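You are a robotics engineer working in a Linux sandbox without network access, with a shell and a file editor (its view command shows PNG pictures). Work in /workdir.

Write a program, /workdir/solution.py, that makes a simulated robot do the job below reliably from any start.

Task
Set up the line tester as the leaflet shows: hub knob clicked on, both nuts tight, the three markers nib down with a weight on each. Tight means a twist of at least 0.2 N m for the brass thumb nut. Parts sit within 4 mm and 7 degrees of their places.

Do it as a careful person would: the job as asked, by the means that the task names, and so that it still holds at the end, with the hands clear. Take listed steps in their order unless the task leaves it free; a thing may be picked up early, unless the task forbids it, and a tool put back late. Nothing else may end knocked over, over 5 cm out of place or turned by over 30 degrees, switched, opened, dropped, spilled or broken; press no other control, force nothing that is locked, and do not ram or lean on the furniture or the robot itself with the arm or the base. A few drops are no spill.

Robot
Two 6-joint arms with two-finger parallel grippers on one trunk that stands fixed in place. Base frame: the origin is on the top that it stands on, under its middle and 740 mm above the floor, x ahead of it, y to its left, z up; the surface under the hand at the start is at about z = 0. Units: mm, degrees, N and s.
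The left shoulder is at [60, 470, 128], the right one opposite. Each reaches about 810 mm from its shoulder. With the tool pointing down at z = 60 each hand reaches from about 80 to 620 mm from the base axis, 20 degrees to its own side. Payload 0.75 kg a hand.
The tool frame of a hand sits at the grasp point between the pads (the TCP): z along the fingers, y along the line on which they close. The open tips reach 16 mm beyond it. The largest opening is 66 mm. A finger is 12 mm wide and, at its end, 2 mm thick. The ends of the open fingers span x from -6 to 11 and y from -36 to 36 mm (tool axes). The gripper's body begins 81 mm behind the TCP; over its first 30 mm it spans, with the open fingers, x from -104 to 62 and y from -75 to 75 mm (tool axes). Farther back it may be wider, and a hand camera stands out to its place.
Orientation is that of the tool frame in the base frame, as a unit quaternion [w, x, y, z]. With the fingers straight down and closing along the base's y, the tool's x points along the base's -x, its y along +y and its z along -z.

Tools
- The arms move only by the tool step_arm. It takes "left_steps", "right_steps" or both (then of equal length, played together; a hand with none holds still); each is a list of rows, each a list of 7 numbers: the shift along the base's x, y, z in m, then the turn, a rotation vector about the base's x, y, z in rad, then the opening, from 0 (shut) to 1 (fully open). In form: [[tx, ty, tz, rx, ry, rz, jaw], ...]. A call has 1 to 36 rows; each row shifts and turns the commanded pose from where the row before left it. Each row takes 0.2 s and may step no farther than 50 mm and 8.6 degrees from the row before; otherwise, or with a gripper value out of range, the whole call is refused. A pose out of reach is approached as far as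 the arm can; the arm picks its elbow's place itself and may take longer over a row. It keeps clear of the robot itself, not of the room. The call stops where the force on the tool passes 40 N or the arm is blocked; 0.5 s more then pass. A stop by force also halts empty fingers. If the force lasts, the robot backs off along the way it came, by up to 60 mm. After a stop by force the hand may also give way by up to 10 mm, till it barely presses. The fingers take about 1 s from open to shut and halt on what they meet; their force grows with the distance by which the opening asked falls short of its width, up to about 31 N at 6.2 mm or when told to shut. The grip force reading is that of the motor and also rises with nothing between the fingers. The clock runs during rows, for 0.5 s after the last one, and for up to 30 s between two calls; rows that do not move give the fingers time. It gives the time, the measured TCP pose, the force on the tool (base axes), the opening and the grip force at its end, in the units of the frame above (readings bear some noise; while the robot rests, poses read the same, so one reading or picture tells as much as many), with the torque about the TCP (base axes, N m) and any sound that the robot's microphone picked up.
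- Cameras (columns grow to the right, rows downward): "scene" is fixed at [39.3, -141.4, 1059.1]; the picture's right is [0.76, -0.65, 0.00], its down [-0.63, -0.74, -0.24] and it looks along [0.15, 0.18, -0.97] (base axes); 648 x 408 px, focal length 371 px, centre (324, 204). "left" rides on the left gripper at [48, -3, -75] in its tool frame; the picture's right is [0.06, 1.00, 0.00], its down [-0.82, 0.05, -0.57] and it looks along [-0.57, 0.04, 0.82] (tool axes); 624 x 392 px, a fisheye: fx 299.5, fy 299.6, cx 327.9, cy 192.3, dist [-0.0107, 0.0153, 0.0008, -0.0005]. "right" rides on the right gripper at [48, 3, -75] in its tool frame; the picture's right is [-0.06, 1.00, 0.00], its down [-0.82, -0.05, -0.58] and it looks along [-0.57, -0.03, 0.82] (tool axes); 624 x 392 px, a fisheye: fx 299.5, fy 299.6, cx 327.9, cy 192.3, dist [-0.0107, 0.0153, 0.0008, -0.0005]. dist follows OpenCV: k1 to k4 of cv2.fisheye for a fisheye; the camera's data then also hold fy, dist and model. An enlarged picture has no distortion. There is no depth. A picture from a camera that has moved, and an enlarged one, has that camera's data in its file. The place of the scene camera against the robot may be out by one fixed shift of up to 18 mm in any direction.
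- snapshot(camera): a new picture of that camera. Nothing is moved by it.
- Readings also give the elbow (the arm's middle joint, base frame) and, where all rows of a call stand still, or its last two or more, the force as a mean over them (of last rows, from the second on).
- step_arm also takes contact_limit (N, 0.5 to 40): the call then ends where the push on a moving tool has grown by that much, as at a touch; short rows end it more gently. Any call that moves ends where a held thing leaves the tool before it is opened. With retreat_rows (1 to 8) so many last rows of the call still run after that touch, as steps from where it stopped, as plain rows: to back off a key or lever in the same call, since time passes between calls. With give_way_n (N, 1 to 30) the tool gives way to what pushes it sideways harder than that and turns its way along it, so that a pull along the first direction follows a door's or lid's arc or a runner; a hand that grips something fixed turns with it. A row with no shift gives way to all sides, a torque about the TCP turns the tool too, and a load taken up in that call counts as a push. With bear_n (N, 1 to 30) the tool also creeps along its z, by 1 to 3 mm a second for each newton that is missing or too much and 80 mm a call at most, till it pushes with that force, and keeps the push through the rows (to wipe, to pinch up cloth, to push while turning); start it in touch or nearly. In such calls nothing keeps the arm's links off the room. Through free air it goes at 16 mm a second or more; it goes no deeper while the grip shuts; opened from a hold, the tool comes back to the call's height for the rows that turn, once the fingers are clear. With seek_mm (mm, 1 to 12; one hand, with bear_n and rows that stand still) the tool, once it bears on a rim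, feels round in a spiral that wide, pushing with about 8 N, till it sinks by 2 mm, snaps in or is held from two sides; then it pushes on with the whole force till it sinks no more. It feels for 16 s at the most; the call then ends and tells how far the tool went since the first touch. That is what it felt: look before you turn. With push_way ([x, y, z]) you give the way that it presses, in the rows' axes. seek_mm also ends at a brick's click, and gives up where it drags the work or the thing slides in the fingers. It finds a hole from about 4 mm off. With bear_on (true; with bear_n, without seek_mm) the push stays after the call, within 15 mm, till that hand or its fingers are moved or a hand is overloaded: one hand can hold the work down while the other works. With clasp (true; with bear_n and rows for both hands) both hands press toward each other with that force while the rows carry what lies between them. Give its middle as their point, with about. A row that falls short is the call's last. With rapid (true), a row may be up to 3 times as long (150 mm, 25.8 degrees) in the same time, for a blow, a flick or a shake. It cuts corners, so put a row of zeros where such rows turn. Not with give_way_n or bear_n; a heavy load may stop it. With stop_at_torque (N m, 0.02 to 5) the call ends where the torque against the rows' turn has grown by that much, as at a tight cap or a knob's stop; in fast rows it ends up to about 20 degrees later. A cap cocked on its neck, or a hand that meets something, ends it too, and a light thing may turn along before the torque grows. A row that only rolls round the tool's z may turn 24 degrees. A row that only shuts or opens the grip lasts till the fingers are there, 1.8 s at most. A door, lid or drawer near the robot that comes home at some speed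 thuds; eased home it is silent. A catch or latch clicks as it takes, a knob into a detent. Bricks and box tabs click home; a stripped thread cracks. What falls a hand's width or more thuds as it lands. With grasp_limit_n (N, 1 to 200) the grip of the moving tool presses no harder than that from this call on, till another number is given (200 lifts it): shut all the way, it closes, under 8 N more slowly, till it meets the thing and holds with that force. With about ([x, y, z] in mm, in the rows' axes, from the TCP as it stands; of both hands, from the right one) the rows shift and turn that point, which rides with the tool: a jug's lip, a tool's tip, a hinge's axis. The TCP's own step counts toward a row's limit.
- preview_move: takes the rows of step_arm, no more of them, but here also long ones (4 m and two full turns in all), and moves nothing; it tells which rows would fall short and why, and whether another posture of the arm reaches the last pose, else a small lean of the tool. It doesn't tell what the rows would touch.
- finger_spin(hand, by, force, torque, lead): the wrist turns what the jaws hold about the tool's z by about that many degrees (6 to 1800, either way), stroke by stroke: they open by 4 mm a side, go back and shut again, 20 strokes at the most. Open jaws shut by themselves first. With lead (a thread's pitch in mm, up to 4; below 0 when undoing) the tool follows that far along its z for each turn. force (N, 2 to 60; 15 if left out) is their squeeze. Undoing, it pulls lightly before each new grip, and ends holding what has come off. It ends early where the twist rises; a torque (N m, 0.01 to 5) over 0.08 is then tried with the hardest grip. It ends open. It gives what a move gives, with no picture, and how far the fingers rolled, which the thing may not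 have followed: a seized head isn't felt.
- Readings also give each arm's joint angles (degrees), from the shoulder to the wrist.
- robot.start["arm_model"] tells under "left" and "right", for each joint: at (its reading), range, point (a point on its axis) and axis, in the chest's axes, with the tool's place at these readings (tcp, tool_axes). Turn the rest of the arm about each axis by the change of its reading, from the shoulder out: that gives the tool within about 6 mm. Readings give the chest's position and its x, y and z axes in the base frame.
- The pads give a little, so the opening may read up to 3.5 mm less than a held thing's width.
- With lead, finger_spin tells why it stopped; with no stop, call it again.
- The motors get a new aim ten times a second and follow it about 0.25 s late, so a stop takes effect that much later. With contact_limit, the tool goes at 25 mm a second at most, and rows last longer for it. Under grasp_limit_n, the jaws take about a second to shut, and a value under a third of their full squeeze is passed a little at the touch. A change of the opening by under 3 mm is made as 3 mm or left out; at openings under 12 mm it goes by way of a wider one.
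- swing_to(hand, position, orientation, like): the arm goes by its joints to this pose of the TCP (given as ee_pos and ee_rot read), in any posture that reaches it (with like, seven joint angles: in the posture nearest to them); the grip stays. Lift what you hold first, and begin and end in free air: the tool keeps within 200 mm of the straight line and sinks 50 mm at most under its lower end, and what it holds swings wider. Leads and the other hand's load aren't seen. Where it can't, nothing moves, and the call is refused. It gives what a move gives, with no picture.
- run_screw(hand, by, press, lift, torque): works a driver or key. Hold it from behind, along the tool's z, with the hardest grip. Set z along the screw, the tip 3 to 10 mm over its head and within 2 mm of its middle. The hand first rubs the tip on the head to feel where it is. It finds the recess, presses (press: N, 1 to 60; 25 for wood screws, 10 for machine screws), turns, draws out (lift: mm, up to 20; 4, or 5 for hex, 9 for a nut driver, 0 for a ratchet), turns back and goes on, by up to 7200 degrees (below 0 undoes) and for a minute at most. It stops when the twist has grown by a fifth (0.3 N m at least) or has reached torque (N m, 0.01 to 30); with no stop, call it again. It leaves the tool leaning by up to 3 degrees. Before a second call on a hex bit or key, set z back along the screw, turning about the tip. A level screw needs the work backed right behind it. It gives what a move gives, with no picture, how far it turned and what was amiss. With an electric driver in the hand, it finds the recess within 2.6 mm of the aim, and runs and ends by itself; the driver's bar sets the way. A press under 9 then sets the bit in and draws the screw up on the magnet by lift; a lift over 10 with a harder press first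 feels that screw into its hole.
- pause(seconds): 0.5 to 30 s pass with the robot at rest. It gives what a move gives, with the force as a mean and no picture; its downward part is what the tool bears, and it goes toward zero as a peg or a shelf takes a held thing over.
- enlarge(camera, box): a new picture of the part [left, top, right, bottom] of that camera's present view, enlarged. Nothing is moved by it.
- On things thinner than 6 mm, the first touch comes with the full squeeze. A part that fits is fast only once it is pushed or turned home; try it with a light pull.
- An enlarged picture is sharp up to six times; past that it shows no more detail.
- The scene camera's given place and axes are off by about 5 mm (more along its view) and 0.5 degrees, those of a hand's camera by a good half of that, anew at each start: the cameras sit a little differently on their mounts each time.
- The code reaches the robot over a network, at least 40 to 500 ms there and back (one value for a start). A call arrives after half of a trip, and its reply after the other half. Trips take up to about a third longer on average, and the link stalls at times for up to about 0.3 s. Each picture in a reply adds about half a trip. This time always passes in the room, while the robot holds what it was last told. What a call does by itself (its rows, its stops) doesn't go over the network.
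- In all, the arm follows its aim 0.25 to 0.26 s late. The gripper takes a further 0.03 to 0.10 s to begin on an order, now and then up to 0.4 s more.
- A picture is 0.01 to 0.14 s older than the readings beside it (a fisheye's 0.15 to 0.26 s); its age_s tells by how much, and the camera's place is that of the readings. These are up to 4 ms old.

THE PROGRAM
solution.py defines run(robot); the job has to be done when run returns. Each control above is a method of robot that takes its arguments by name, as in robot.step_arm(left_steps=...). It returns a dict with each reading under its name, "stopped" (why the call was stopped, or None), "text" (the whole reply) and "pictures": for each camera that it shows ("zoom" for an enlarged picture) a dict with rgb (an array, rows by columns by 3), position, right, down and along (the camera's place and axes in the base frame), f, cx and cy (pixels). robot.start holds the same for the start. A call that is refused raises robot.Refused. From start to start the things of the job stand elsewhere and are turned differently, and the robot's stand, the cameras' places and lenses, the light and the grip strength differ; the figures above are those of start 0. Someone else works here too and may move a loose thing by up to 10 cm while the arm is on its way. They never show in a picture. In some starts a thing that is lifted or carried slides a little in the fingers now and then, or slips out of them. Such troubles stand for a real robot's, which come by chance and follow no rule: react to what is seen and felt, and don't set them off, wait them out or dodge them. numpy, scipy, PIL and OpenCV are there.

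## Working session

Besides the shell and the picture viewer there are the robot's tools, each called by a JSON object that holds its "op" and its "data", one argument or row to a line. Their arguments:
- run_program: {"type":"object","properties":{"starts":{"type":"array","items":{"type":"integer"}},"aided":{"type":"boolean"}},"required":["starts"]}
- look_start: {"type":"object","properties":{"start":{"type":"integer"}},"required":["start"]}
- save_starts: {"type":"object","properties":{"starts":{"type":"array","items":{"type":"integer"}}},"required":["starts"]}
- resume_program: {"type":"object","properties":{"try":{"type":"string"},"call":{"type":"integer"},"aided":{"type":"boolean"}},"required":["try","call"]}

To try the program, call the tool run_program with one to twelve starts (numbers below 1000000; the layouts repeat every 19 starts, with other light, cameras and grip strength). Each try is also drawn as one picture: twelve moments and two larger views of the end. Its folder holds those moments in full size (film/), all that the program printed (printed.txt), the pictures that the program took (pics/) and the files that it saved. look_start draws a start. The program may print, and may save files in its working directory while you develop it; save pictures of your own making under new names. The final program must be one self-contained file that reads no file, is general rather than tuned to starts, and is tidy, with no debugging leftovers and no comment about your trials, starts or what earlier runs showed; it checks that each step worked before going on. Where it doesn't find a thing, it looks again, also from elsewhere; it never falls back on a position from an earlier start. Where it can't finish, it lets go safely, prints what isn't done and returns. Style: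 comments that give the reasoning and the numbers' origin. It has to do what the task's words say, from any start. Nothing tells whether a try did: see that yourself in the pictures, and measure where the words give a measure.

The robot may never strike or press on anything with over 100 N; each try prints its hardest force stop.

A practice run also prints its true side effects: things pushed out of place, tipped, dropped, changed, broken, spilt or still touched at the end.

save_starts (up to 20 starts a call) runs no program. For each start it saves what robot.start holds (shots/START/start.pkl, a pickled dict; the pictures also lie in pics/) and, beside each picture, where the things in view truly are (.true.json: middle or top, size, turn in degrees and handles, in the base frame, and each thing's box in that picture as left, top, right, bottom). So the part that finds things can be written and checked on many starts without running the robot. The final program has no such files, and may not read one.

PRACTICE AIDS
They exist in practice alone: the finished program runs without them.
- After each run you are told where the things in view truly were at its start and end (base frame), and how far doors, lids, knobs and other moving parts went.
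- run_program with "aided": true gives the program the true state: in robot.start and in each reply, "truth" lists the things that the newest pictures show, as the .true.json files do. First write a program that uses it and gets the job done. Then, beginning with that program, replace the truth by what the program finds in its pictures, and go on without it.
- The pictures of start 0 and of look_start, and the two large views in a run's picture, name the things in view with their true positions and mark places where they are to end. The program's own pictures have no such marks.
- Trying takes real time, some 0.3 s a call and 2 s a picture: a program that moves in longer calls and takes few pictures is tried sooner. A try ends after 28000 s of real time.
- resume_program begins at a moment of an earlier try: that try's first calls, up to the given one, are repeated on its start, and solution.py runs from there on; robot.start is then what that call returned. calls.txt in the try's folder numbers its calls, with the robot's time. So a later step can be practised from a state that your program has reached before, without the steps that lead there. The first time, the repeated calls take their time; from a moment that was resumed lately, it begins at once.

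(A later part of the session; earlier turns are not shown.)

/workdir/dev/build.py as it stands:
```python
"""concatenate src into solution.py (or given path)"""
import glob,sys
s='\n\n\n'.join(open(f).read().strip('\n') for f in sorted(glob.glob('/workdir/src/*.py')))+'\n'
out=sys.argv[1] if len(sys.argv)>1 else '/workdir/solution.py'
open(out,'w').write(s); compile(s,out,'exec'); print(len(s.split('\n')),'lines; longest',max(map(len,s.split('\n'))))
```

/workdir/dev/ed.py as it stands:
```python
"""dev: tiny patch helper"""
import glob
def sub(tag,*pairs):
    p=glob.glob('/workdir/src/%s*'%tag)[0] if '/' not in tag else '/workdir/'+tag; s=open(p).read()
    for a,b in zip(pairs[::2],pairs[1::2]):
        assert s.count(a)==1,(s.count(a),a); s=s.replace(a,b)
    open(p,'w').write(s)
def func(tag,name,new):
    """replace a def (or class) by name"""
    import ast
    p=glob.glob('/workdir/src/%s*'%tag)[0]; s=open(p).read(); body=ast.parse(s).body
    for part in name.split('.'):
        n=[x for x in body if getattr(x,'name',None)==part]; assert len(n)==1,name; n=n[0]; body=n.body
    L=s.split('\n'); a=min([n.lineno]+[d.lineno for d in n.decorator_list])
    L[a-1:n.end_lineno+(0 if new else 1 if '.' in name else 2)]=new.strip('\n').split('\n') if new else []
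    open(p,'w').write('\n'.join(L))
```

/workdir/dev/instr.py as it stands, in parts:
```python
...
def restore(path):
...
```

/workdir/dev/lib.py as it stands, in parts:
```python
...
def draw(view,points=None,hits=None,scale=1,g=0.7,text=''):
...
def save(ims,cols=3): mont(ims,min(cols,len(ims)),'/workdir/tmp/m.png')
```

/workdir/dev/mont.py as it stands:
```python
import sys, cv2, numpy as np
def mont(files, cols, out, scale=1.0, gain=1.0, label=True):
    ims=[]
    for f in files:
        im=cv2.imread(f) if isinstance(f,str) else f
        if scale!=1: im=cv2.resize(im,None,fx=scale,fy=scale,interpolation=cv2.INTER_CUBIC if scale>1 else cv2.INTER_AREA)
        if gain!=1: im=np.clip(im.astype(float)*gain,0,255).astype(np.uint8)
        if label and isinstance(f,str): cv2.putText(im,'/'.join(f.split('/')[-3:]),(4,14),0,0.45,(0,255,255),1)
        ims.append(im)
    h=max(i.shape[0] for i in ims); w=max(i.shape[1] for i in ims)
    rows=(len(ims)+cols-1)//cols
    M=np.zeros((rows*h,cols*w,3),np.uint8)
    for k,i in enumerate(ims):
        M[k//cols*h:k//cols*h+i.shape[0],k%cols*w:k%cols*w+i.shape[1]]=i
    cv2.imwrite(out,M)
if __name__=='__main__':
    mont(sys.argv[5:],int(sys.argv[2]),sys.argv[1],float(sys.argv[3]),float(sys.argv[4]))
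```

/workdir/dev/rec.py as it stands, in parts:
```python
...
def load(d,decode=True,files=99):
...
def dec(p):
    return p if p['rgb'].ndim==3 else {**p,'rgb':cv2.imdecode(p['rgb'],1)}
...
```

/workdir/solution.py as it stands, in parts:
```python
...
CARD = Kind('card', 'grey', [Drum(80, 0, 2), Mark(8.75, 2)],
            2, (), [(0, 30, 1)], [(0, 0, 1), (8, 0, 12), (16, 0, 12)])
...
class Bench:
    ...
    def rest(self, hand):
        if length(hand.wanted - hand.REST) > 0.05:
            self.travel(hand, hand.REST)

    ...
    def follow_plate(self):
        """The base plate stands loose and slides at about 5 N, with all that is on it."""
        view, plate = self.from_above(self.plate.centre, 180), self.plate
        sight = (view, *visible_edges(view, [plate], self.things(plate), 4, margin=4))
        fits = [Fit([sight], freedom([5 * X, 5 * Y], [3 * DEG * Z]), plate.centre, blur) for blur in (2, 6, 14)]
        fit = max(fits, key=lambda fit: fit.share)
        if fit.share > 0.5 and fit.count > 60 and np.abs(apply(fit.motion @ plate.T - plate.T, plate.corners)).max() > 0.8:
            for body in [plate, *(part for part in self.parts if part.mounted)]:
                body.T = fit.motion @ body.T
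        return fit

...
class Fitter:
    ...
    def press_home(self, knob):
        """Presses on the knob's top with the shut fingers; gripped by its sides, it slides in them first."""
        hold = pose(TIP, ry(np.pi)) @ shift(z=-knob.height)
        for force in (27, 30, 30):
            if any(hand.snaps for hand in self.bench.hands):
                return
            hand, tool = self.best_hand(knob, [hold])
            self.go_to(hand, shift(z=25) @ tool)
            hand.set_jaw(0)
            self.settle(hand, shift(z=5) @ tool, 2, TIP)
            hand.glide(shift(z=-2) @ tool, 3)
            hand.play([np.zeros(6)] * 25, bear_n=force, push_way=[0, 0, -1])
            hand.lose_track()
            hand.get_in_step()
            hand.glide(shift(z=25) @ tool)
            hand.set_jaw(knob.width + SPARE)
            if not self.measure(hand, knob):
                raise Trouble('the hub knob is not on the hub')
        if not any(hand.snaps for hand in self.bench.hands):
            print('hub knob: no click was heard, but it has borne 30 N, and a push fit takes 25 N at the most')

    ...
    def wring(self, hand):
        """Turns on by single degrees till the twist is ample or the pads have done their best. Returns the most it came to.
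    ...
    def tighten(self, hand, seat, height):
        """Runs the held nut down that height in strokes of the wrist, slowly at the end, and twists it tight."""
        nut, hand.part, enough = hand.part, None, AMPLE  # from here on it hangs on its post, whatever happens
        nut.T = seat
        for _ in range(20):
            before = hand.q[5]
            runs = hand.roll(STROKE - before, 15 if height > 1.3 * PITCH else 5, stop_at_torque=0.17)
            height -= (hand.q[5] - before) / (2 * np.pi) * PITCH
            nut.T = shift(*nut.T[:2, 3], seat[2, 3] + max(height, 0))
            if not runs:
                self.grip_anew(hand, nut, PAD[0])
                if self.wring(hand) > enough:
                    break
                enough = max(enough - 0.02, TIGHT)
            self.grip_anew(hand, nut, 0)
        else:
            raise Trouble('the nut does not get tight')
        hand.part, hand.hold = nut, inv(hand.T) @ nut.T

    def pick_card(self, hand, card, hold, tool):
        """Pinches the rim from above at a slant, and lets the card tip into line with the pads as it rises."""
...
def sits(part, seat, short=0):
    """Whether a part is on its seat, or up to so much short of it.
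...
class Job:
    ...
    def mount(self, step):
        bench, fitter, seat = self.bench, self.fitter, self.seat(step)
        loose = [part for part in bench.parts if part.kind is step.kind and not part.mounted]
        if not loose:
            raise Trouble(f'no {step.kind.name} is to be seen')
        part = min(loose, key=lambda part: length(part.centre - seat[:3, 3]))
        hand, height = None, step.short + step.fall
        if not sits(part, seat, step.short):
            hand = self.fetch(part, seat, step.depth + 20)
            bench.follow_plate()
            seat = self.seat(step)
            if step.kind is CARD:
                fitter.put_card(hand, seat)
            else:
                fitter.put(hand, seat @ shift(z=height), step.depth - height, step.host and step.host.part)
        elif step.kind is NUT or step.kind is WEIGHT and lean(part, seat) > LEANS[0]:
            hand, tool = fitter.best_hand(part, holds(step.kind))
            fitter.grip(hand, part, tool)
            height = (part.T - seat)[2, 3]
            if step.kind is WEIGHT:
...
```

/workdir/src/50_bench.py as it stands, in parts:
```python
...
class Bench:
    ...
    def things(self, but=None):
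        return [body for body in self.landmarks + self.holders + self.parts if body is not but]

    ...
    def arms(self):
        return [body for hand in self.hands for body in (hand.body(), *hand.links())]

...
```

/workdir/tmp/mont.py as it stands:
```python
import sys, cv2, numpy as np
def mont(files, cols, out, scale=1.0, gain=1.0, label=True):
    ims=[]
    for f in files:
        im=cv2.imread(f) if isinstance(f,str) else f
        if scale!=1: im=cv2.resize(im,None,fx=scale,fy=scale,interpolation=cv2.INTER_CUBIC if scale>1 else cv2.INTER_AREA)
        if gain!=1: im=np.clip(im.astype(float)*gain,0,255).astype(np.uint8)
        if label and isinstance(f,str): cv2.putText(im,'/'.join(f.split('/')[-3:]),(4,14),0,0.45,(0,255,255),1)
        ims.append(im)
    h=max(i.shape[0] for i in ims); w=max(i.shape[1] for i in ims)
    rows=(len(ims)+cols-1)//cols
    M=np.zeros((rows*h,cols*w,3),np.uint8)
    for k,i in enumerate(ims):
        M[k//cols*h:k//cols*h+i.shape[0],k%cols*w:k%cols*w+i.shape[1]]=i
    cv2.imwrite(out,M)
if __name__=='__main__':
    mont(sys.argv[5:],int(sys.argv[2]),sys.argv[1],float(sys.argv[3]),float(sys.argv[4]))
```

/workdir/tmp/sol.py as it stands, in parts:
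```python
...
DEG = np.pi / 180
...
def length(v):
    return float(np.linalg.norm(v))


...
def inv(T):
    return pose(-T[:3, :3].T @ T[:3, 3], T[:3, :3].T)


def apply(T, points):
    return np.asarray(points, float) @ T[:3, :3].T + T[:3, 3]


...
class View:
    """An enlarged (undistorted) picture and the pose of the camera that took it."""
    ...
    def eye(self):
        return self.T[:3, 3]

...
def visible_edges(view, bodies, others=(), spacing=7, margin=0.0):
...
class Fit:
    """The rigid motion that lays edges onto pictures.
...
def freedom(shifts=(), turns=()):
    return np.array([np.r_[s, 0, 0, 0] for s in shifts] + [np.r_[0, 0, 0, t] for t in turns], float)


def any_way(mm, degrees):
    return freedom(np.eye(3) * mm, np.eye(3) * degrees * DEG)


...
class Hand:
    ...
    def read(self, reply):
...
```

View /workdir/tmp/m.png

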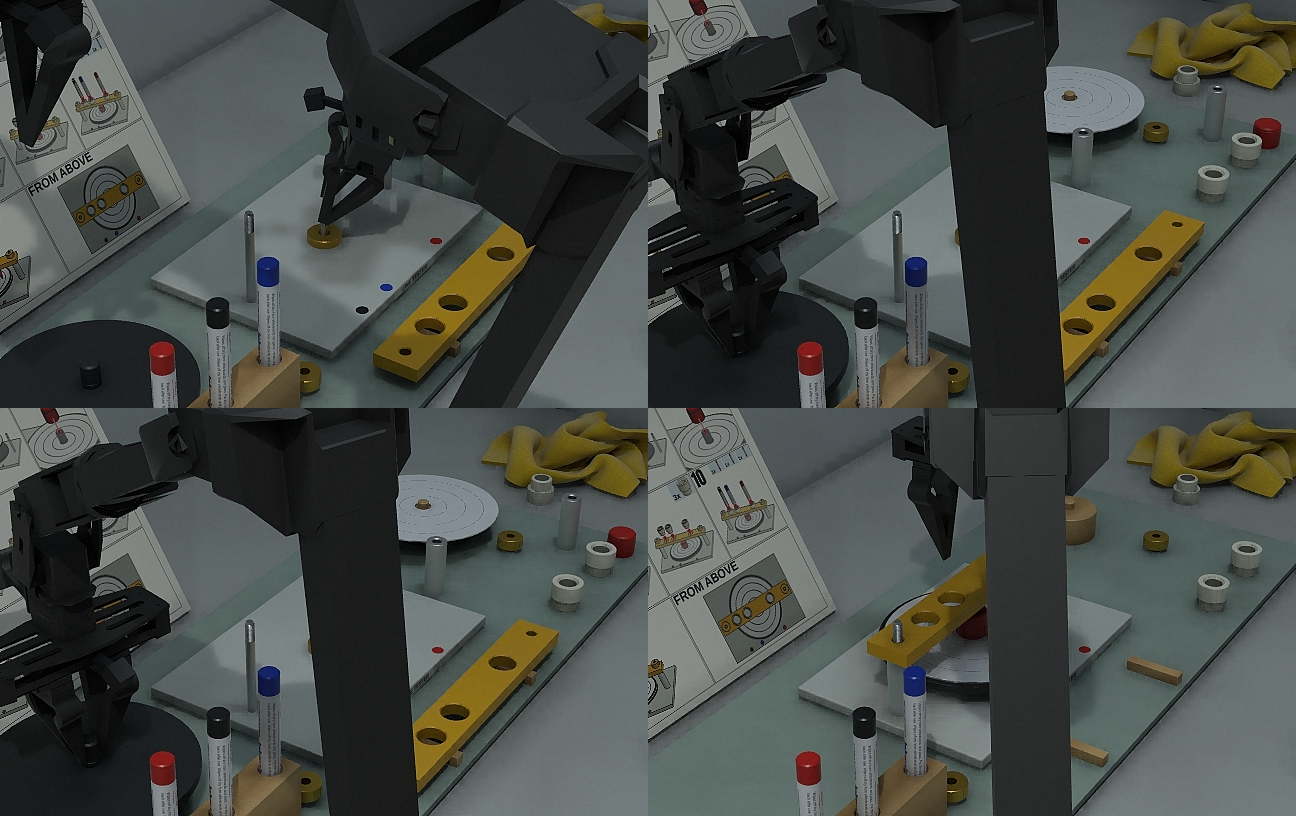

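```bash
cd /workdir && sed -n 1,140p src/45_hand.py; cat dev/lib.py
```

```text
# ---------------------------------------------------------------------------
# The hand: its shape, its moves and its camera.
# ---------------------------------------------------------------------------

OPEN = 66.0
# Sections through a finger, measured with the other hand's camera: z, the span of x, and the
# inner and outer face counted from half the opening.
FINGER = np.array([(15.6, -1.5, 8.5, 0, 1.7), (-4.4, -8.7, 11.8, 0.5, 12.2), (-38, -20, 17, 3, 21),
                   (-50, -27, 27, 3, 23), (-78, -19, 19, 3, 23)])
# The fingers' rail, its drive, the two cameras and the wrist.
PALM = [Box((-20, -75, -108), (20, 75, -80)), Box((0, -30, -108), (38, 30, -80)),
        Box((43, -13, -95), (63, 13, -70)), Box((-104, -22, -140), (-55, 22, -92)),
        Box((-33, -33, -230), (33, 33, -108))]
PAD = np.array([2.5, 0, 9])  # where on the pads a part's axis is to lie
TIP = np.array([3.3, 0, 15.8])  # the end of the shut fingers
AHEAD = np.array([0, -0.36, 1])  # in a hand camera's axes, the middle of the band that the fingers leave free


class Trouble(Exception):
    """A step did not go as planned. It is tried again after a fresh look at the bench."""


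class NoWay(Trouble):
    """Raised before anything has moved."""


@functools.lru_cache(None)
def gripper(opening):
    """The gripper as solids, to tell what it hides."""
    sections = [[(x, opening / 2 + y, z) for x in (x0 - 1, x1 + 1) for y in (y0 - 0.5, y1 + 1)]
                for z, x0, x1, y0, y1 in FINGER + [1, 0, 0, 0, 0]]
    fingers = [Hull(np.array(a + b) * [1, side, 1]) for a, b in zip(sections, sections[1:]) for side in (-1, 1)]
    return Body(fingers + [PALM[0], *PALM[3:]])


@functools.lru_cache(None)
def gripper_skin(opening):
    """Points on the gripper, and the room that each wants: none at the tips, 7 mm at the palm."""
    points = []
    for z in (15.6, 12, 8, 4, 0, -4.4, -10, -16, -23, -30, -38, -44, -50, -60, -70):
        x0, x1, y0, y1 = (np.interp(-z, -FINGER[:, 0], FINGER[:, k]) for k in range(1, 5))
        points += [(x, side * (opening / 2 + y), z) for x in np.linspace(x0, x1, 3 if z > 0 else 5)
                   for y in (y0, y1) for side in (-1, 1)]
    for box in PALM:
        grid = np.array(list(itertools.product(*(np.linspace(a, b, int((b - a) / 22) + 2)
                                                 for a, b in zip(box.low, box.high)))))
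        points += grid[box.distance(grid) > -1].tolist()
    points = np.array(points)
    return points, np.interp(-points[:, 2], (-16, 10, 80), (0, 1, 7))


def eased(count):
    return (1 - np.cos(np.arange(1, count + 1) * np.pi / count)) / 2


def droop(q):
    """How far the arm's own weight turns each joint past its command (command against reading)."""
    forearm = q[1] + q[2]
    return DEG * np.array([0, 0.8 * np.sin(q[1] + 0.2) + 0.5 * np.sin(forearm) + 0.1, 0.4 * np.sin(forearm),
                           -0.7 * np.sin(forearm) * np.sin(q[3]) * np.sin(q[4]),
                           0.7 * (np.cos(forearm) * np.sin(q[4]) + np.sin(forearm) * np.cos(q[3]) * np.cos(q[4])), 0])


class Hand:
    """One arm. q is what its joints read, and T where its tool then truly is."""

    DRAG = np.array([0.18, 0.6, 0.28, 0.2, 0.2, 0.2]) * DEG  # friction stops a joint this far short
    REST = np.array([0, -18, 92, 0, 100, 0]) * DEG  # folded up beside the board, the tool 300 mm high
    LEVEL = np.array([0, -25, 135, 0, -25, 0]) * DEG  # the same with the wrist bent up, for the card

    def __init__(self, robot, side):
        self.robot, self.side = robot, side
        self.kinematics = Kinematics(robot.start, side)
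        self.calibration = Calibration(self.kinematics)
        self.q = self.kinematics.from_reading(robot.start[side + '_joint angles'])
        self.snaps = 0  # how often a push fit was heard to go home
        self.read(robot.start)
        picture = robot.start['pictures'][side]
        self.lens = Lens(picture)
        self.mount = self.given_mount = inv(self.kinematics.forward(self.q)) @ View(picture).T
        self.jaw, self.trim = OPEN, np.zeros(6)
        self.part = self.hold = self.source = None  # what is in the fingers, its pose in the tool's frame, and where it lay
        self.taken_at = None  # the tool's pose when it was picked up
        self.lose_track()

    @property
    def T(self):
        return self.calibration.true_pose(self.q)

    @property
    def aim(self):
        return self.calibration.true_pose(self.wanted)

    def read(self, reply):
        axes = Rotation.from_quat(np.roll(reply[self.side + '_ee_rot'], -1)).as_matrix()
        q = self.kinematics.inverse(pose(reply[self.side + '_ee_pos'], axes),
                                    self.kinematics.from_reading(reply[self.side + '_joint angles']))
        self.q = self.q if q is None else q
        self.width = reply[self.side + '_grip_width']
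        self.twist = -np.dot(reply[self.side + '_ft_torque'], axes[:, 2])
        self.snaps += bool(re.search('heard.*(snap|click)', reply.get('text', '')))
        return reply

    def lose_track(self):
        """After a stop or a move of the robot's own, its command is known only from the readings."""
        self.wanted, self.heading, self.in_step = self.q, np.zeros(6), False
        self.command = self.kinematics.forward(self.q - droop(self.q))

    def swing_to(self, q):
        """Rows are relative; this is the one call that sets the command outright."""
        command = self.kinematics.forward(q - droop(q))
        try:
            self.read(self.robot.swing_to(
                hand=self.side, position=command[:3, 3].tolist(), like=self.kinematics.to_reading(q),
                orientation=np.roll(Rotation.from_matrix(command[:3, :3]).as_quat(), 1).tolist()))
        except self.robot.Refused:
            return False
        self.lose_track()
        if length(self.q - q) < 5 * DEG:
            self.wanted, self.command, self.in_step = q, command, True
        return self.in_step

    def get_in_step(self):
        """If this is refused, the estimate is still good to a few mm, which the next approach takes up."""
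        return self.in_step or self.swing_to(self.wanted)

    def play(self, rows, **options):
        for k in range(0, len(rows), 36):
            steps = [[*map(float, row), self.jaw / OPEN] for row in rows[k:k + 36]]
            reply = self.read(self.robot.step_arm(**{self.side + '_steps': steps}, **options))
            if reply['stopped'] or 'out of reach' in reply['text']:
                self.lose_track()
                if 'torque grew' in reply['text']:
                    break
                if self.part and 'left the tool' in reply['text']:
                    self.part.T, self.part = self.T @ self.hold, None
                raise Trouble(f'the {self.side} arm stopped: {reply["stopped"] or "out of reach"}')
        return reply

    def follow(self, postures, still=1):
"""dev: load the src pieces into one namespace"""
import glob,sys
sys.path.insert(0,'/workdir/dev')
from rec import *
from mont import mont
for _f in sorted(glob.glob('/workdir/src/*.py')):
    exec(compile(open(_f).read(),_f,'exec'))
np.set_printoptions(precision=2,suppress=True,linewidth=200)
def draw(view,points=None,hits=None,scale=1,g=0.7,text=''):
    im=np.clip(255*(view.rgb[...,::-1]/np.percentile(view.rgb,99.5))**g,0,255).astype(np.uint8)
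    im=cv2.resize(im,None,fx=scale,fy=scale,interpolation=cv2.INTER_CUBIC if scale>=1 else cv2.INTER_AREA)
    if points is not None and len(points):
        for k,p in enumerate(np.clip((view.project(points)+.5)*scale-.5,-99,9999)):
            c=(0,255,0) if hits is None or hits[k]>0.4 else (0,0,255)
            cv2.circle(im,(int(round(p[0]*16)),int(round(p[1]*16))),12,c,-1,cv2.LINE_AA,4)
    cv2.putText(im,text,(4,14),0,0.5,(0,255,255),1)
    return im
def save(ims,cols=3): mont(ims,min(cols,len(ims)),'/workdir/tmp/m.png')
```

```bash
cd /workdir && cat > dev/plates.py <<'E'
"""collect the follow_plate situations of instrumented runs -> tmp/pl_RUN.pkl"""
from lib import *
import instr, mytrace as tr, types, os
tr.Tr.rb=types.SimpleNamespace(Refused=Trouble)
for d in sys.argv[1:]:
    L=load(d,False); calls=[e for e in L if e[0]!='note']
    lines=[l.split() for l in open(d+'/trace.txt')]
    ck=None; out=[]
    for w in lines:
        if len(w)>3 and w[2]=='CHECKPOINT': ck=w[3]
        if len(w)>2 and w[2]=='plate' and ck is not None:
            c=int(w[0])
            if c>=len(calls): break
            rd=next(calls[k][2] for k in range(c,0,-1) if isinstance(calls[k][2],dict) and 'left_ee_pos' in calls[k][2] and 'right_ee_pos' in calls[k][2])
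            rd={k:v for k,v in rd.items() if k not in('pictures','truth')}
            out.append((c,ck,calls[c][2]['pictures']['zoom'],rd,calls[c][2].get('truth')))
    pickle.dump(out,open('tmp/pl_%s.pkl'%os.path.basename(d),'wb')); print(d,len(out),len(calls))
E
dev/py dev/plates.py runs/027_start{22,27,31,34} runs/023_start{26,30,33,37} runs/019_start{20,35}; head -3 runs/027_start27/trace.txt; dev/py -c "
import pickle
o=pickle.load(open('tmp/pl_027_start27.pkl','rb')); print(o[-1][-1][:6])"
```

```text
runs/027_start22 37 842
runs/027_start27 39 1044
runs/027_start31 37 788
runs/027_start34 37 812
runs/023_start26 44 1151
runs/023_start30 39 916
runs/023_start33 37 771
runs/023_start37 37 769
runs/019_start20 38 838
runs/019_start35 42 1104
   5   18  tester True [351.0 74.6 0.0]
   7   26       jaw 20 20.2 0.1
   9   28       jaw 66.0 66.0 0.0
[{'name': 'bearing ring', 'centre': [355.0, 66.0, 25.0], 'size': [32.0, 32.0, 8.0], 'yaw': -65.0, 'tilt': 0, 'foot_top_z': [21.0, 29.0]}, {'name': 'black turntable', 'centre': [356.0, 67.0, 44.0], 'size': [170.0, 170.0, 30.0], 'yaw': -47.0, 'tilt': 0, 'foot_top_z': [29.0, 59.0]}, {'name': 'round test card', 'centre': [356.0, 67.0, 38.0], 'size': [160.0, 160.0, 2.0], 'yaw': -90.0, 'tilt': 0, 'foot_top_z': [37.0, 39.0]}, {'name': 'spacer sleeve', 'centre': [354.0, -47.0, 50.0], 'size': [20.0, 20.0, 58.0], 'yaw': 34.0, 'tilt': 0, 'foot_top_z': [21.0, 79.0]}, {'name': 'spacer sleeve', 'centre': [356.0, 181.0, 50.0], 'size': [20.0, 20.0, 58.0], 'yaw': -170.0, 'tilt': 0, 'foot_top_z': [21.0, 79.0]}, {'name': 'yellow bridge', 'centre': [356.0, 66.0, 85.0], 'size': [260.0, 40.0, 12.0], 'yaw': -91.0, 'tilt': 0, 'foot_top_z': [79.0, 91.0]}]
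```

```bash
cd /workdir && cat > dev/plates2.py <<'E'
from lib import *
import instr, mytrace as tr, types, os
tr.Tr.rb=types.SimpleNamespace(Refused=Trouble)
def moved(fit,plate): return np.abs(apply(fit.motion @ plate.T - plate.T, plate.corners)).max()
def old(B,view):
    plate=B.plate
    sight = (view, *visible_edges(view, [plate], B.things(plate), 4, margin=4))
    fits = [Fit([sight], freedom([5 * X, 5 * Y], [3 * DEG * Z]), plate.centre, blur) for blur in (2, 6, 14)]
    fit = max(fits, key=lambda fit: fit.share)
    return fit.motion if fit.share > 0.5 and fit.count > 60 and moved(fit,plate)>0.8 else np.eye(4)
def new(gain,per):
  def f(B,view):
    plate=B.plate
    sight = (view, *visible_edges(view, [plate], B.things(plate), 4, margin=4))
    ways=freedom([5 * X, 5 * Y], [3 * DEG * Z])
    fits = [Fit([sight], ways, plate.centre, blur) for blur in (2, 6, 14)]
    stay=Fit([sight], ways/1000, plate.centre, 0.8)
    fit = max(fits, key=lambda fit: fit.share-per*min(moved(fit,plate),5))
    return fit.motion if fit.share > max(0.5,stay.share+gain) and fit.count > 60 else np.eye(4)
  return f
rules={'old':old,'g.15':new(.15,.04),'g.25':new(.25,.04)}
for fn in sys.argv[1:]:
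    d='runs/'+os.path.basename(fn)[3:-4]; out=pickle.load(open(fn,'rb')); cks={}
    state={k:None for k in rules}; errs={k:[] for k in rules}
    for i,(c,ck,pic,rd,truth) in enumerate(out):
        if ck not in cks: cks={ck:instr.restore(d+'/ck_%s.pkl'%ck)}
        B=cks[ck].bench
        for h in B.hands: h.read(rd)
        view=View(dec(pic)); view.T,view.screens=B.correction@view.T,B.arms()
        y0=-30 if B.frame[1,3]<20 else 70
        P=[]
        for t in truth or []:
            cc=np.array(t['centre'])-[359,y0,0]
            if t['name']=='bearing ring' and abs(cc[2]-25)<1.5 and length(cc[:2])<15: P.append(((0,0,0),cc[:2]))
            if t['name']=='spacer sleeve' and abs(cc[2]-50)<1.5 and abs(cc[0])<15: P.append(((0,np.sign(cc[1])*114,0),cc[:2]))
        if int(ck)<7 or not P: P=[((0,y,0),np.array([0,y])) for y in (-114,0,114)] if int(ck)<7 else P0
        P0=P
        for k,rule in rules.items():
            T=B.frame if state[k] is None else state[k]; m=T@inv(B.plate.T)
            for b in [B.plate]+[p for p in B.parts if p.mounted]: b.T=m@b.T
            state[k]=rule(B,view)@T
            errs[k].append(max(length(apply(inv(B.frame)@state[k],a)[:2]-b) for a,b in P))
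    print(d)
    for k in rules: print('  %5s mean %.2f max %.1f '%(k,np.mean(errs[k]),max(errs[k])),' '.join('%d'%round(e) for e in errs[k]))
E
time dev/py dev/plates2.py tmp/pl_*.pkl
```

```text
runs/019_start20
    old mean 0.96 max 2.1  0 0 0 1 1 1 1 1 1 1 1 1 1 1 2 1 2 1 1 1 1 1 1 1 1 1 1 1 1 1 1 2 1 1 2 1 1 1
   g.15 mean 0.70 max 2.2  0 0 0 0 0 0 0 0 0 0 0 0 0 0 1 1 1 1 1 1 1 1 1 1 1 1 1 1 1 1 1 1 1 1 2 1 1 1
   g.25 mean 0.79 max 2.2  0 0 0 0 0 0 0 0 0 0 0 0 0 0 1 1 2 1 1 1 1 1 1 1 1 1 1 1 1 1 1 1 1 1 2 2 2 2
runs/019_start35
    old mean 1.17 max 1.9  0 1 1 2 1 1 1 2 1 1 1 1 1 1 1 1 1 1 1 2 2 2 1 1 1 1 1 1 1 1 2 1 2 2 2 2 2 2 1 1 2 2
   g.15 mean 1.43 max 1.7  0 0 0 2 2 2 2 2 2 2 2 2 2 2 2 2 2 2 2 2 2 2 2 2 2 2 2 2 2 2 2 2 2 2 2 2 2 2 2 2 2 2
   g.25 mean 1.43 max 1.7  0 0 0 2 2 2 2 2 2 2 2 2 2 2 2 2 2 2 2 2 2 2 2 2 2 2 2 2 2 2 2 2 2 2 2 2 2 2 2 2 2 2
runs/023_start26
    old mean 0.88 max 3.1  0 0 0 0 0 0 0 0 0 0 0 0 0 0 0 0 3 3 3 3 3 3 3 1 1 1 1 1 1 1 1 1 1 1 1 1 1 1 1 1 1 1 1 1
   g.15 mean 0.88 max 3.1  0 0 0 0 0 0 0 0 0 0 0 0 0 0 0 0 3 3 3 3 3 3 3 1 1 1 1 1 1 1 1 1 1 1 1 1 1 1 1 1 1 1 1 1
   g.25 mean 0.88 max 3.1  0 0 0 0 0 0 0 0 0 0 0 0 0 0 0 0 3 3 3 3 3 3 3 1 1 1 1 1 1 1 1 1 1 1 1 1 1 1 1 1 1 1 1 1
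runs/023_start30
    old mean 0.67 max 2.0  0 0 0 0 0 1 1 1 1 0 0 0 0 0 0 0 1 1 1 1 1 1 1 1 1 1 1 1 1 1 1 1 1 1 1 2 2 1 1
   g.15 mean 0.74 max 2.0  0 0 0 0 0 0 0 0 0 0 0 0 0 0 0 0 1 1 1 2 2 2 2 2 2 2 2 1 1 1 1 1 1 1 1 1 1 1 1
   g.25 mean 1.07 max 2.0  0 0 0 0 0 0 0 0 0 0 0 0 0 0 0 0 1 1 1 2 2 2 2 2 2 2 2 2 2 2 2 2 2 2 2 2 2 2 2
runs/023_start33
    old mean 0.77 max 1.3  0 0 0 0 0 0 0 0 0 0 0 0 0 0 1 1 1 1 1 1 1 1 1 1 1 1 1 1 1 1 1 1 1 1 1 1 1
   g.15 mean 0.77 max 1.3  0 0 0 0 0 0 0 0 0 0 0 0 0 0 1 1 1 1 1 1 1 1 1 1 1 1 1 1 1 1 1 1 1 1 1 1 1
   g.25 mean 0.77 max 1.3  0 0 0 0 0 0 0 0 0 0 0 0 0 0 1 1 1 1 1 1 1 1 1 1 1 1 1 1 1 1 1 1 1 1 1 1 1
runs/023_start37
    old mean 0.32 max 1.0  0 0 0 0 0 0 0 0 0 0 0 0 0 0 1 0 0 0 0 0 0 0 0 0 0 0 0 0 0 0 0 0 0 0 0 0 0
   g.15 mean 0.37 max 1.4  0 0 0 0 0 0 0 0 0 0 0 0 0 0 1 1 1 0 0 0 0 0 0 0 0 0 0 0 0 0 0 0 0 0 0 0 0
   g.25 mean 0.37 max 1.4  0 0 0 0 0 0 0 0 0 0 0 0 0 0 1 1 1 0 0 0 0 0 0 0 0 0 0 0 0 0 0 0 0 0 0 0 0
runs/027_start22
    old mean 0.63 max 1.4  0 0 0 0 0 0 0 0 0 0 0 0 0 0 1 1 1 1 1 1 1 1 1 1 1 1 1 1 1 1 1 1 1 1 1 1 1
   g.15 mean 0.63 max 1.4  0 0 0 0 0 0 0 0 0 0 0 0 0 0 1 1 1 1 1 1 1 1 1 1 1 1 1 1 1 1 1 1 1 1 1 1 1
   g.25 mean 0.63 max 1.4  0 0 0 0 0 0 0 0 0 0 0 0 0 0 1 1 1 1 1 1 1 1 1 1 1 1 1 1 1 1 1 1 1 1 1 1 1
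runs/027_start27
    old mean 3.92 max 7.7  0 0 4 1 6 2 1 1 1 2 1 1 1 7 6 5 8 7 7 7 7 7 7 7 7 7 7 4 4 2 2 2 2 4 5 2 2 4 2
   g.15 mean 2.96 max 6.0  0 0 4 1 6 2 1 1 1 1 1 1 1 3 3 3 2 2 2 4 4 4 4 4 4 4 4 4 4 4 4 4 4 4 4 4 4 4 4
   g.25 mean 3.04 max 6.0  0 0 4 1 6 2 2 2 2 2 2 2 2 3 3 3 2 2 2 4 4 4 4 4 4 4 4 4 4 4 4 4 4 4 4 4 4 4 4
runs/027_start31
    old mean 0.73 max 1.4  0 0 0 0 0 0 0 0 0 0 0 0 0 0 1 1 1 1 1 1 1 1 1 1 1 1 1 1 1 1 1 1 1 1 1 1 1
   g.15 mean 0.73 max 1.4  0 0 0 0 0 0 0 0 0 0 0 0 0 0 1 1 1 1 1 1 1 1 1 1 1 1 1 1 1 1 1 1 1 1 1 1 1
   g.25 mean 0.73 max 1.4  0 0 0 0 0 0 0 0 0 0 0 0 0 0 1 1 1 1 1 1 1 1 1 1 1 1 1 1 1 1 1 1 1 1 1 1 1
runs/027_start34
    old mean 1.84 max 3.1  1 1 1 1 2 1 1 1 1 1 1 1 2 1 2 1 3 2 2 3 2 2 2 2 3 2 2 2 2 2 2 2 2 2 1 1 1
   g.15 mean 2.16 max 3.0  1 1 1 1 1 1 1 1 1 1 1 1 1 1 2 1 3 3 3 3 3 3 3 3 3 3 3 3 3 3 3 3 3 3 1 1 1
   g.25 mean 2.30 max 3.0  1 1 1 1 1 1 1 1 1 1 1 1 1 1 2 1 3 3 3 3 3 3 3 3 3 3 3 3 3 3 3 3 3 3 3 3 3
real	0m44.230s
user	0m41.842s
sys	0m0.580s
```

```bash
cd /workdir && cat > /tmp/a.py <<'E'
from lib import *
import instr, mytrace as tr, types, os
tr.Tr.rb=types.SimpleNamespace(Refused=Trouble)
out=pickle.load(open('tmp/pl_027_start27.pkl','rb')); ims=[]
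for c,ck,pic,rd,truth in out:
    if c in (169,233):
        B=instr.restore('runs/027_start27/ck_%s.pkl'%ck).bench
        for h in B.hands: h.read(rd)
        view=View(dec(pic)); view.T,view.screens=B.correction@view.T,B.arms(); B.plate.T=B.frame
        p,t=visible_edges(view,B.landmarks,B.holders+B.parts,4,margin=4)
        f=Fit([(view,p,t)],any_way(.001,.0001),view.eye,.8)
        print(view.eye,f.share)
        ims.append(draw(view,p,f.hits,2.2)[250:850,250:1300])
save(ims,1)
E
dev/py /tmp/a.py
```

```text
[-170.97  879.41  637.33] 0.3941881459170465
[-170.97  879.41  637.33] 0.846763521131558
```

View /workdir/tmp/m.png

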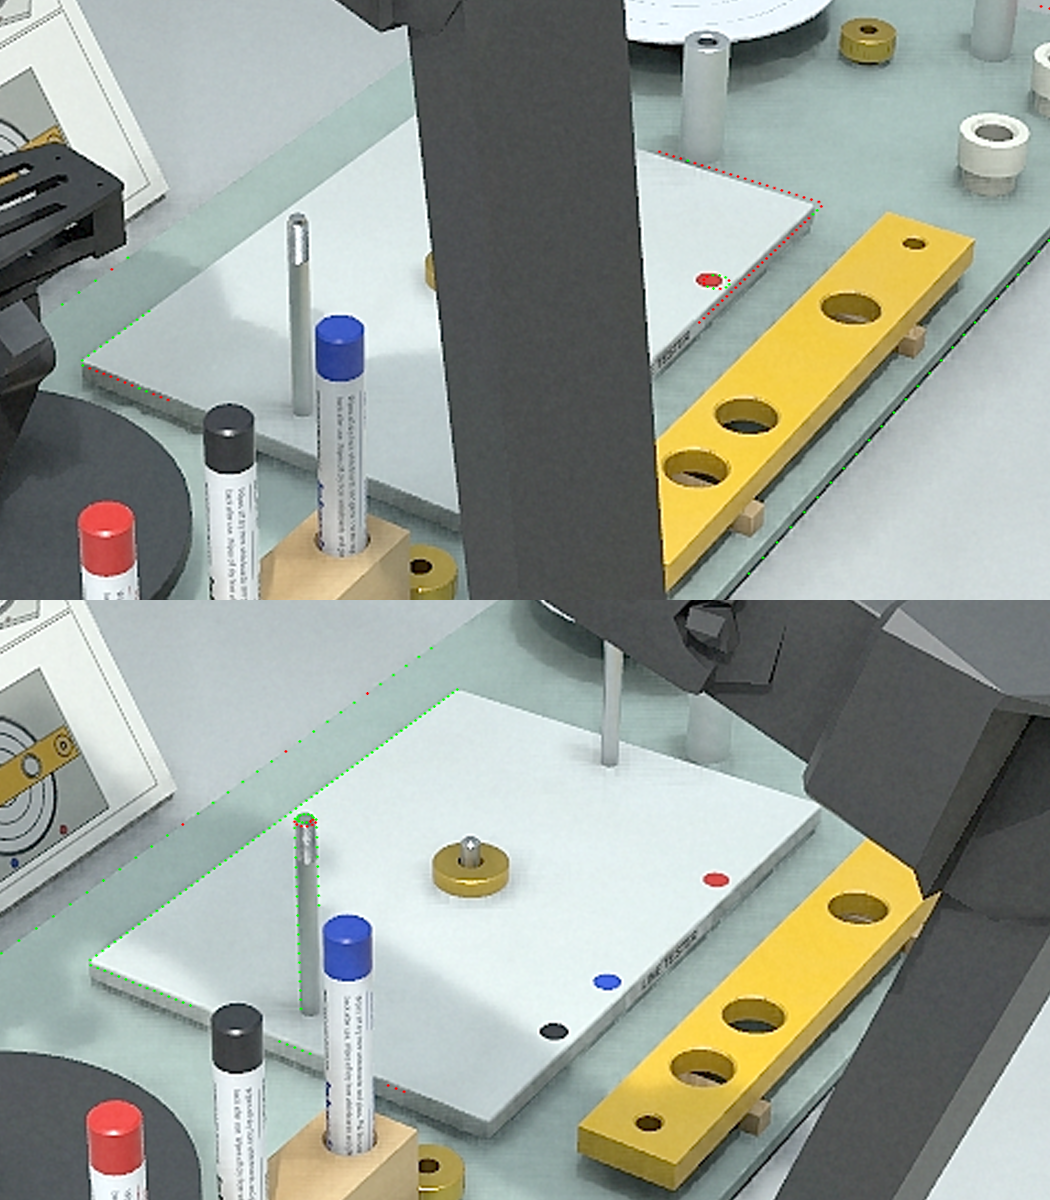

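```bash
cd /workdir && cat > /tmp/e.py <<'E'
from ed import *
sub('50','''        """The base plate stands loose and slides at about 5 N, with all that is on it."""
''','''        """The base plate stands loose and slides at about 5 N, with all that is on it.

        With the arms at rest, the fixed camera sees the same edges by which it was itself located.
        """
        for hand in self.hands:
            self.rest(hand)
''')
sub('80','''            bench.follow_plate()
            seat = self.seat(step)
            if step.kind is CARD:''','''            if step.kind is CARD:''',
'''        bench.follow_plate()
        if not sits(part, self.seat(step)):''','''        if step.short:  # pressing and twisting may shift the plate
            bench.follow_plate()
        if not sits(part, self.seat(step)):''')
sub('70','''                if self.wring(hand) > enough:
                    break
''','''                if (most := self.wring(hand)) > enough:
                    break
''','''        hand.part, hand.hold = nut, inv(hand.T) @ nut.T
''','''        hand.part, hand.hold = nut, inv(hand.T) @ nut.T
        print(f'A nut is tight: the wrist read {most:.2f} N m.')
''','''            print('hub knob: no click was heard, but it has borne 30 N, and a push fit takes 25 N at the most')''',
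'''            print('The hub knob was not heard to click, but it has borne 30 N; a push fit takes 25 N at the most.')''')
E
dev/py /tmp/e.py; dev/py dev/build.py; awk 'length>120{print FILENAME":"FNR": "length": "$0}' src/*.py; python3 -m pyflakes solution.py 2>&1 | head; python3 - <<'E'
import ast,re,collections
s=open('/workdir/solution.py').read(); t=ast.parse(s)
names=[n.name for n in ast.walk(t) if isinstance(n,(ast.FunctionDef,ast.ClassDef))]+[x.id for n in t.body if isinstance(n,ast.Assign) for tt in n.targets for x in ast.walk(tt) if isinstance(x,ast.Name)]
used=collections.Counter([n.id for n in ast.walk(t) if isinstance(n,ast.Name) and isinstance(n.ctx,ast.Load)]+[n.attr for n in ast.walk(t) if isinstance(n,ast.Attribute) and isinstance(n.ctx,ast.Load)])
print([n for n in names if not used[n] and not n.startswith('__')])
print({n.attr for n in ast.walk(t) if isinstance(n,ast.Attribute) and isinstance(n.ctx,ast.Store) and not used[n.attr]})
for f in ast.walk(t):
    if isinstance(f,ast.FunctionDef):
        ld={n.id for n in ast.walk(f) if isinstance(n,ast.Name) and isinstance(n.ctx,ast.Load)}
        st={n.id for n in ast.walk(f) if isinstance(n,ast.Name) and isinstance(n.ctx,ast.Store)}|{a.arg for a in f.args.args}
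        u=st-ld-{'_','self'}
        if u: print(f.name,u)
E
```

```text
2338 lines; longest 132
src/30_kit.py:62: 124: MARKERS = {colour: Kind(name + ' marker', colour, [Drum(8, 122, 138, (0, 1)), Drum(8, 18, 122), Drum(3, 0, 18, seen=False)],
src/45_hand.py:82: 124:         self.part = self.hold = self.source = None  # what is in the fingers, its pose in the tool's frame, and where it lay
src/45_hand.py:194: 121:         return not self.play([np.r_[0, 0, 0, axis * turn / count]] * count + [np.zeros(6)] * still, **options)['stopped']
src/50_bench.py:89: 121:                 bent if hand.kinematics.room(bent := q + self.chance.normal(0, 6 * DEG, 6)) > 2 else q for q in best_via]
src/50_bench.py:269: 123:         if fit.share > 0.5 and fit.count > 60 and np.abs(apply(fit.motion @ plate.T - plate.T, plate.corners)).max() > 0.8:
src/50_bench.py:308: 126:         """Whether a part could rest so, give or take half the board's thickness: on something, and propped up if it leans."""
src/50_bench.py:310: 123:         solid = [self.furniture[0], self.landmarks[0], self.holders[-1]] + self.holders[:part.kind not in MARKERS.values()]
src/50_bench.py:314: 122:         return gap.min() < 4.5 and (np.ptp(points[gap < gap.min() + 3.5, 2]) > 5.5 or not 0.12 < abs(part.T[2, 2]) < 0.99)
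src/50_bench.py:345: 122:         off = [np.where(mask, np.abs(view.project(tops) / view.size - 0.5).max(1), 9) for view, mask in zip(views, shown)]
src/50_bench.py:426: 122:             q, way = max(eyes, key=lambda eye: min([angle(eye[1], way) for way in ways] or [abs(eye[1] @ part.T[:3, 2])]))
src/60_plan.py:13: 122:     """Poses of a part in the tool's frame: its axis crosses the pads, at every 10 degrees, the first from straight above.
src/60_plan.py:19: 122:     return [pose(PAD * (Z if kind is NUT and not pitch else 1), ry((180 + pitch) * DEG) @ rz(spin * DEG)) @ shift(z=-grip)
src/60_plan.py:62: 122:         gaps = self.bench.gaps(np.vstack([points + offset for offset in offsets]), np.tile(room, len(offsets)), obstacles)
src/60_plan.py:85: 122:                 cost += 2.5 * (1 + tool[2, 2]) + 3 * abs(tool[2, 1]) + 3 * abs(hold[1, 2]) + 1 + (tool @ hand.mount)[2, 2]
src/60_plan.py:139: 123:         stances = [(0, 0)] * (part.kind not in MARKERS.values()) + [(90, heading) for heading in range(0, 360, 45)] * lying
src/60_plan.py:161: 121:         if best_leg(*picks)[0] > 10 + min((cost for stations in picks for cost, _ in stations.values()), default=np.inf):
src/70_job.py:9: 122: PLAY = 2.2  # mm by which a weight leans off when its marker's nib is right in the middle: the bush has play on both sides
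src/70_job.py:167: 132:             if angle(tool[:3, 2], planned[:3, 2]) > 5 * DEG:  # the part has swivelled; 5 degrees swing the palm by its 7 mm of room
src/70_job.py:191: 132:         """Leads a marker upright by its weight, lifted just off it, and on to the other side, which drags the nib to the middle."""
src/70_job.py:234: 121:         tool = pose(nut.T[:3, 3], align(hand.aim[:3, 2], -Z) @ hand.aim[:3, :3]) @ shift(-off, 0, -PAD[2] - NUT.grips[0])
src/70_job.py:243: 124:         """Turns on by single degrees till the twist is ample or the pads have done their best. Returns the most it came to.
src/70_job.py:327: 128:             card.T = twist(np.r_[0, 0, 0, tip * DEG * np.cross(Z, back)], (held[:3, 3] - 78 * back) * [1, 1, 0] + 37 * Z) @ held
src/70_job.py:369: 125:         place = min(places, key=lambda T: self.planner.station(hand, part, T, hand.hold, 35)[0] + 3 * (T is not hand.source))
python3.13: No module named pyflakes
['ray']
set()
edges {'eye'}
edges {'step', 'eye'}
```

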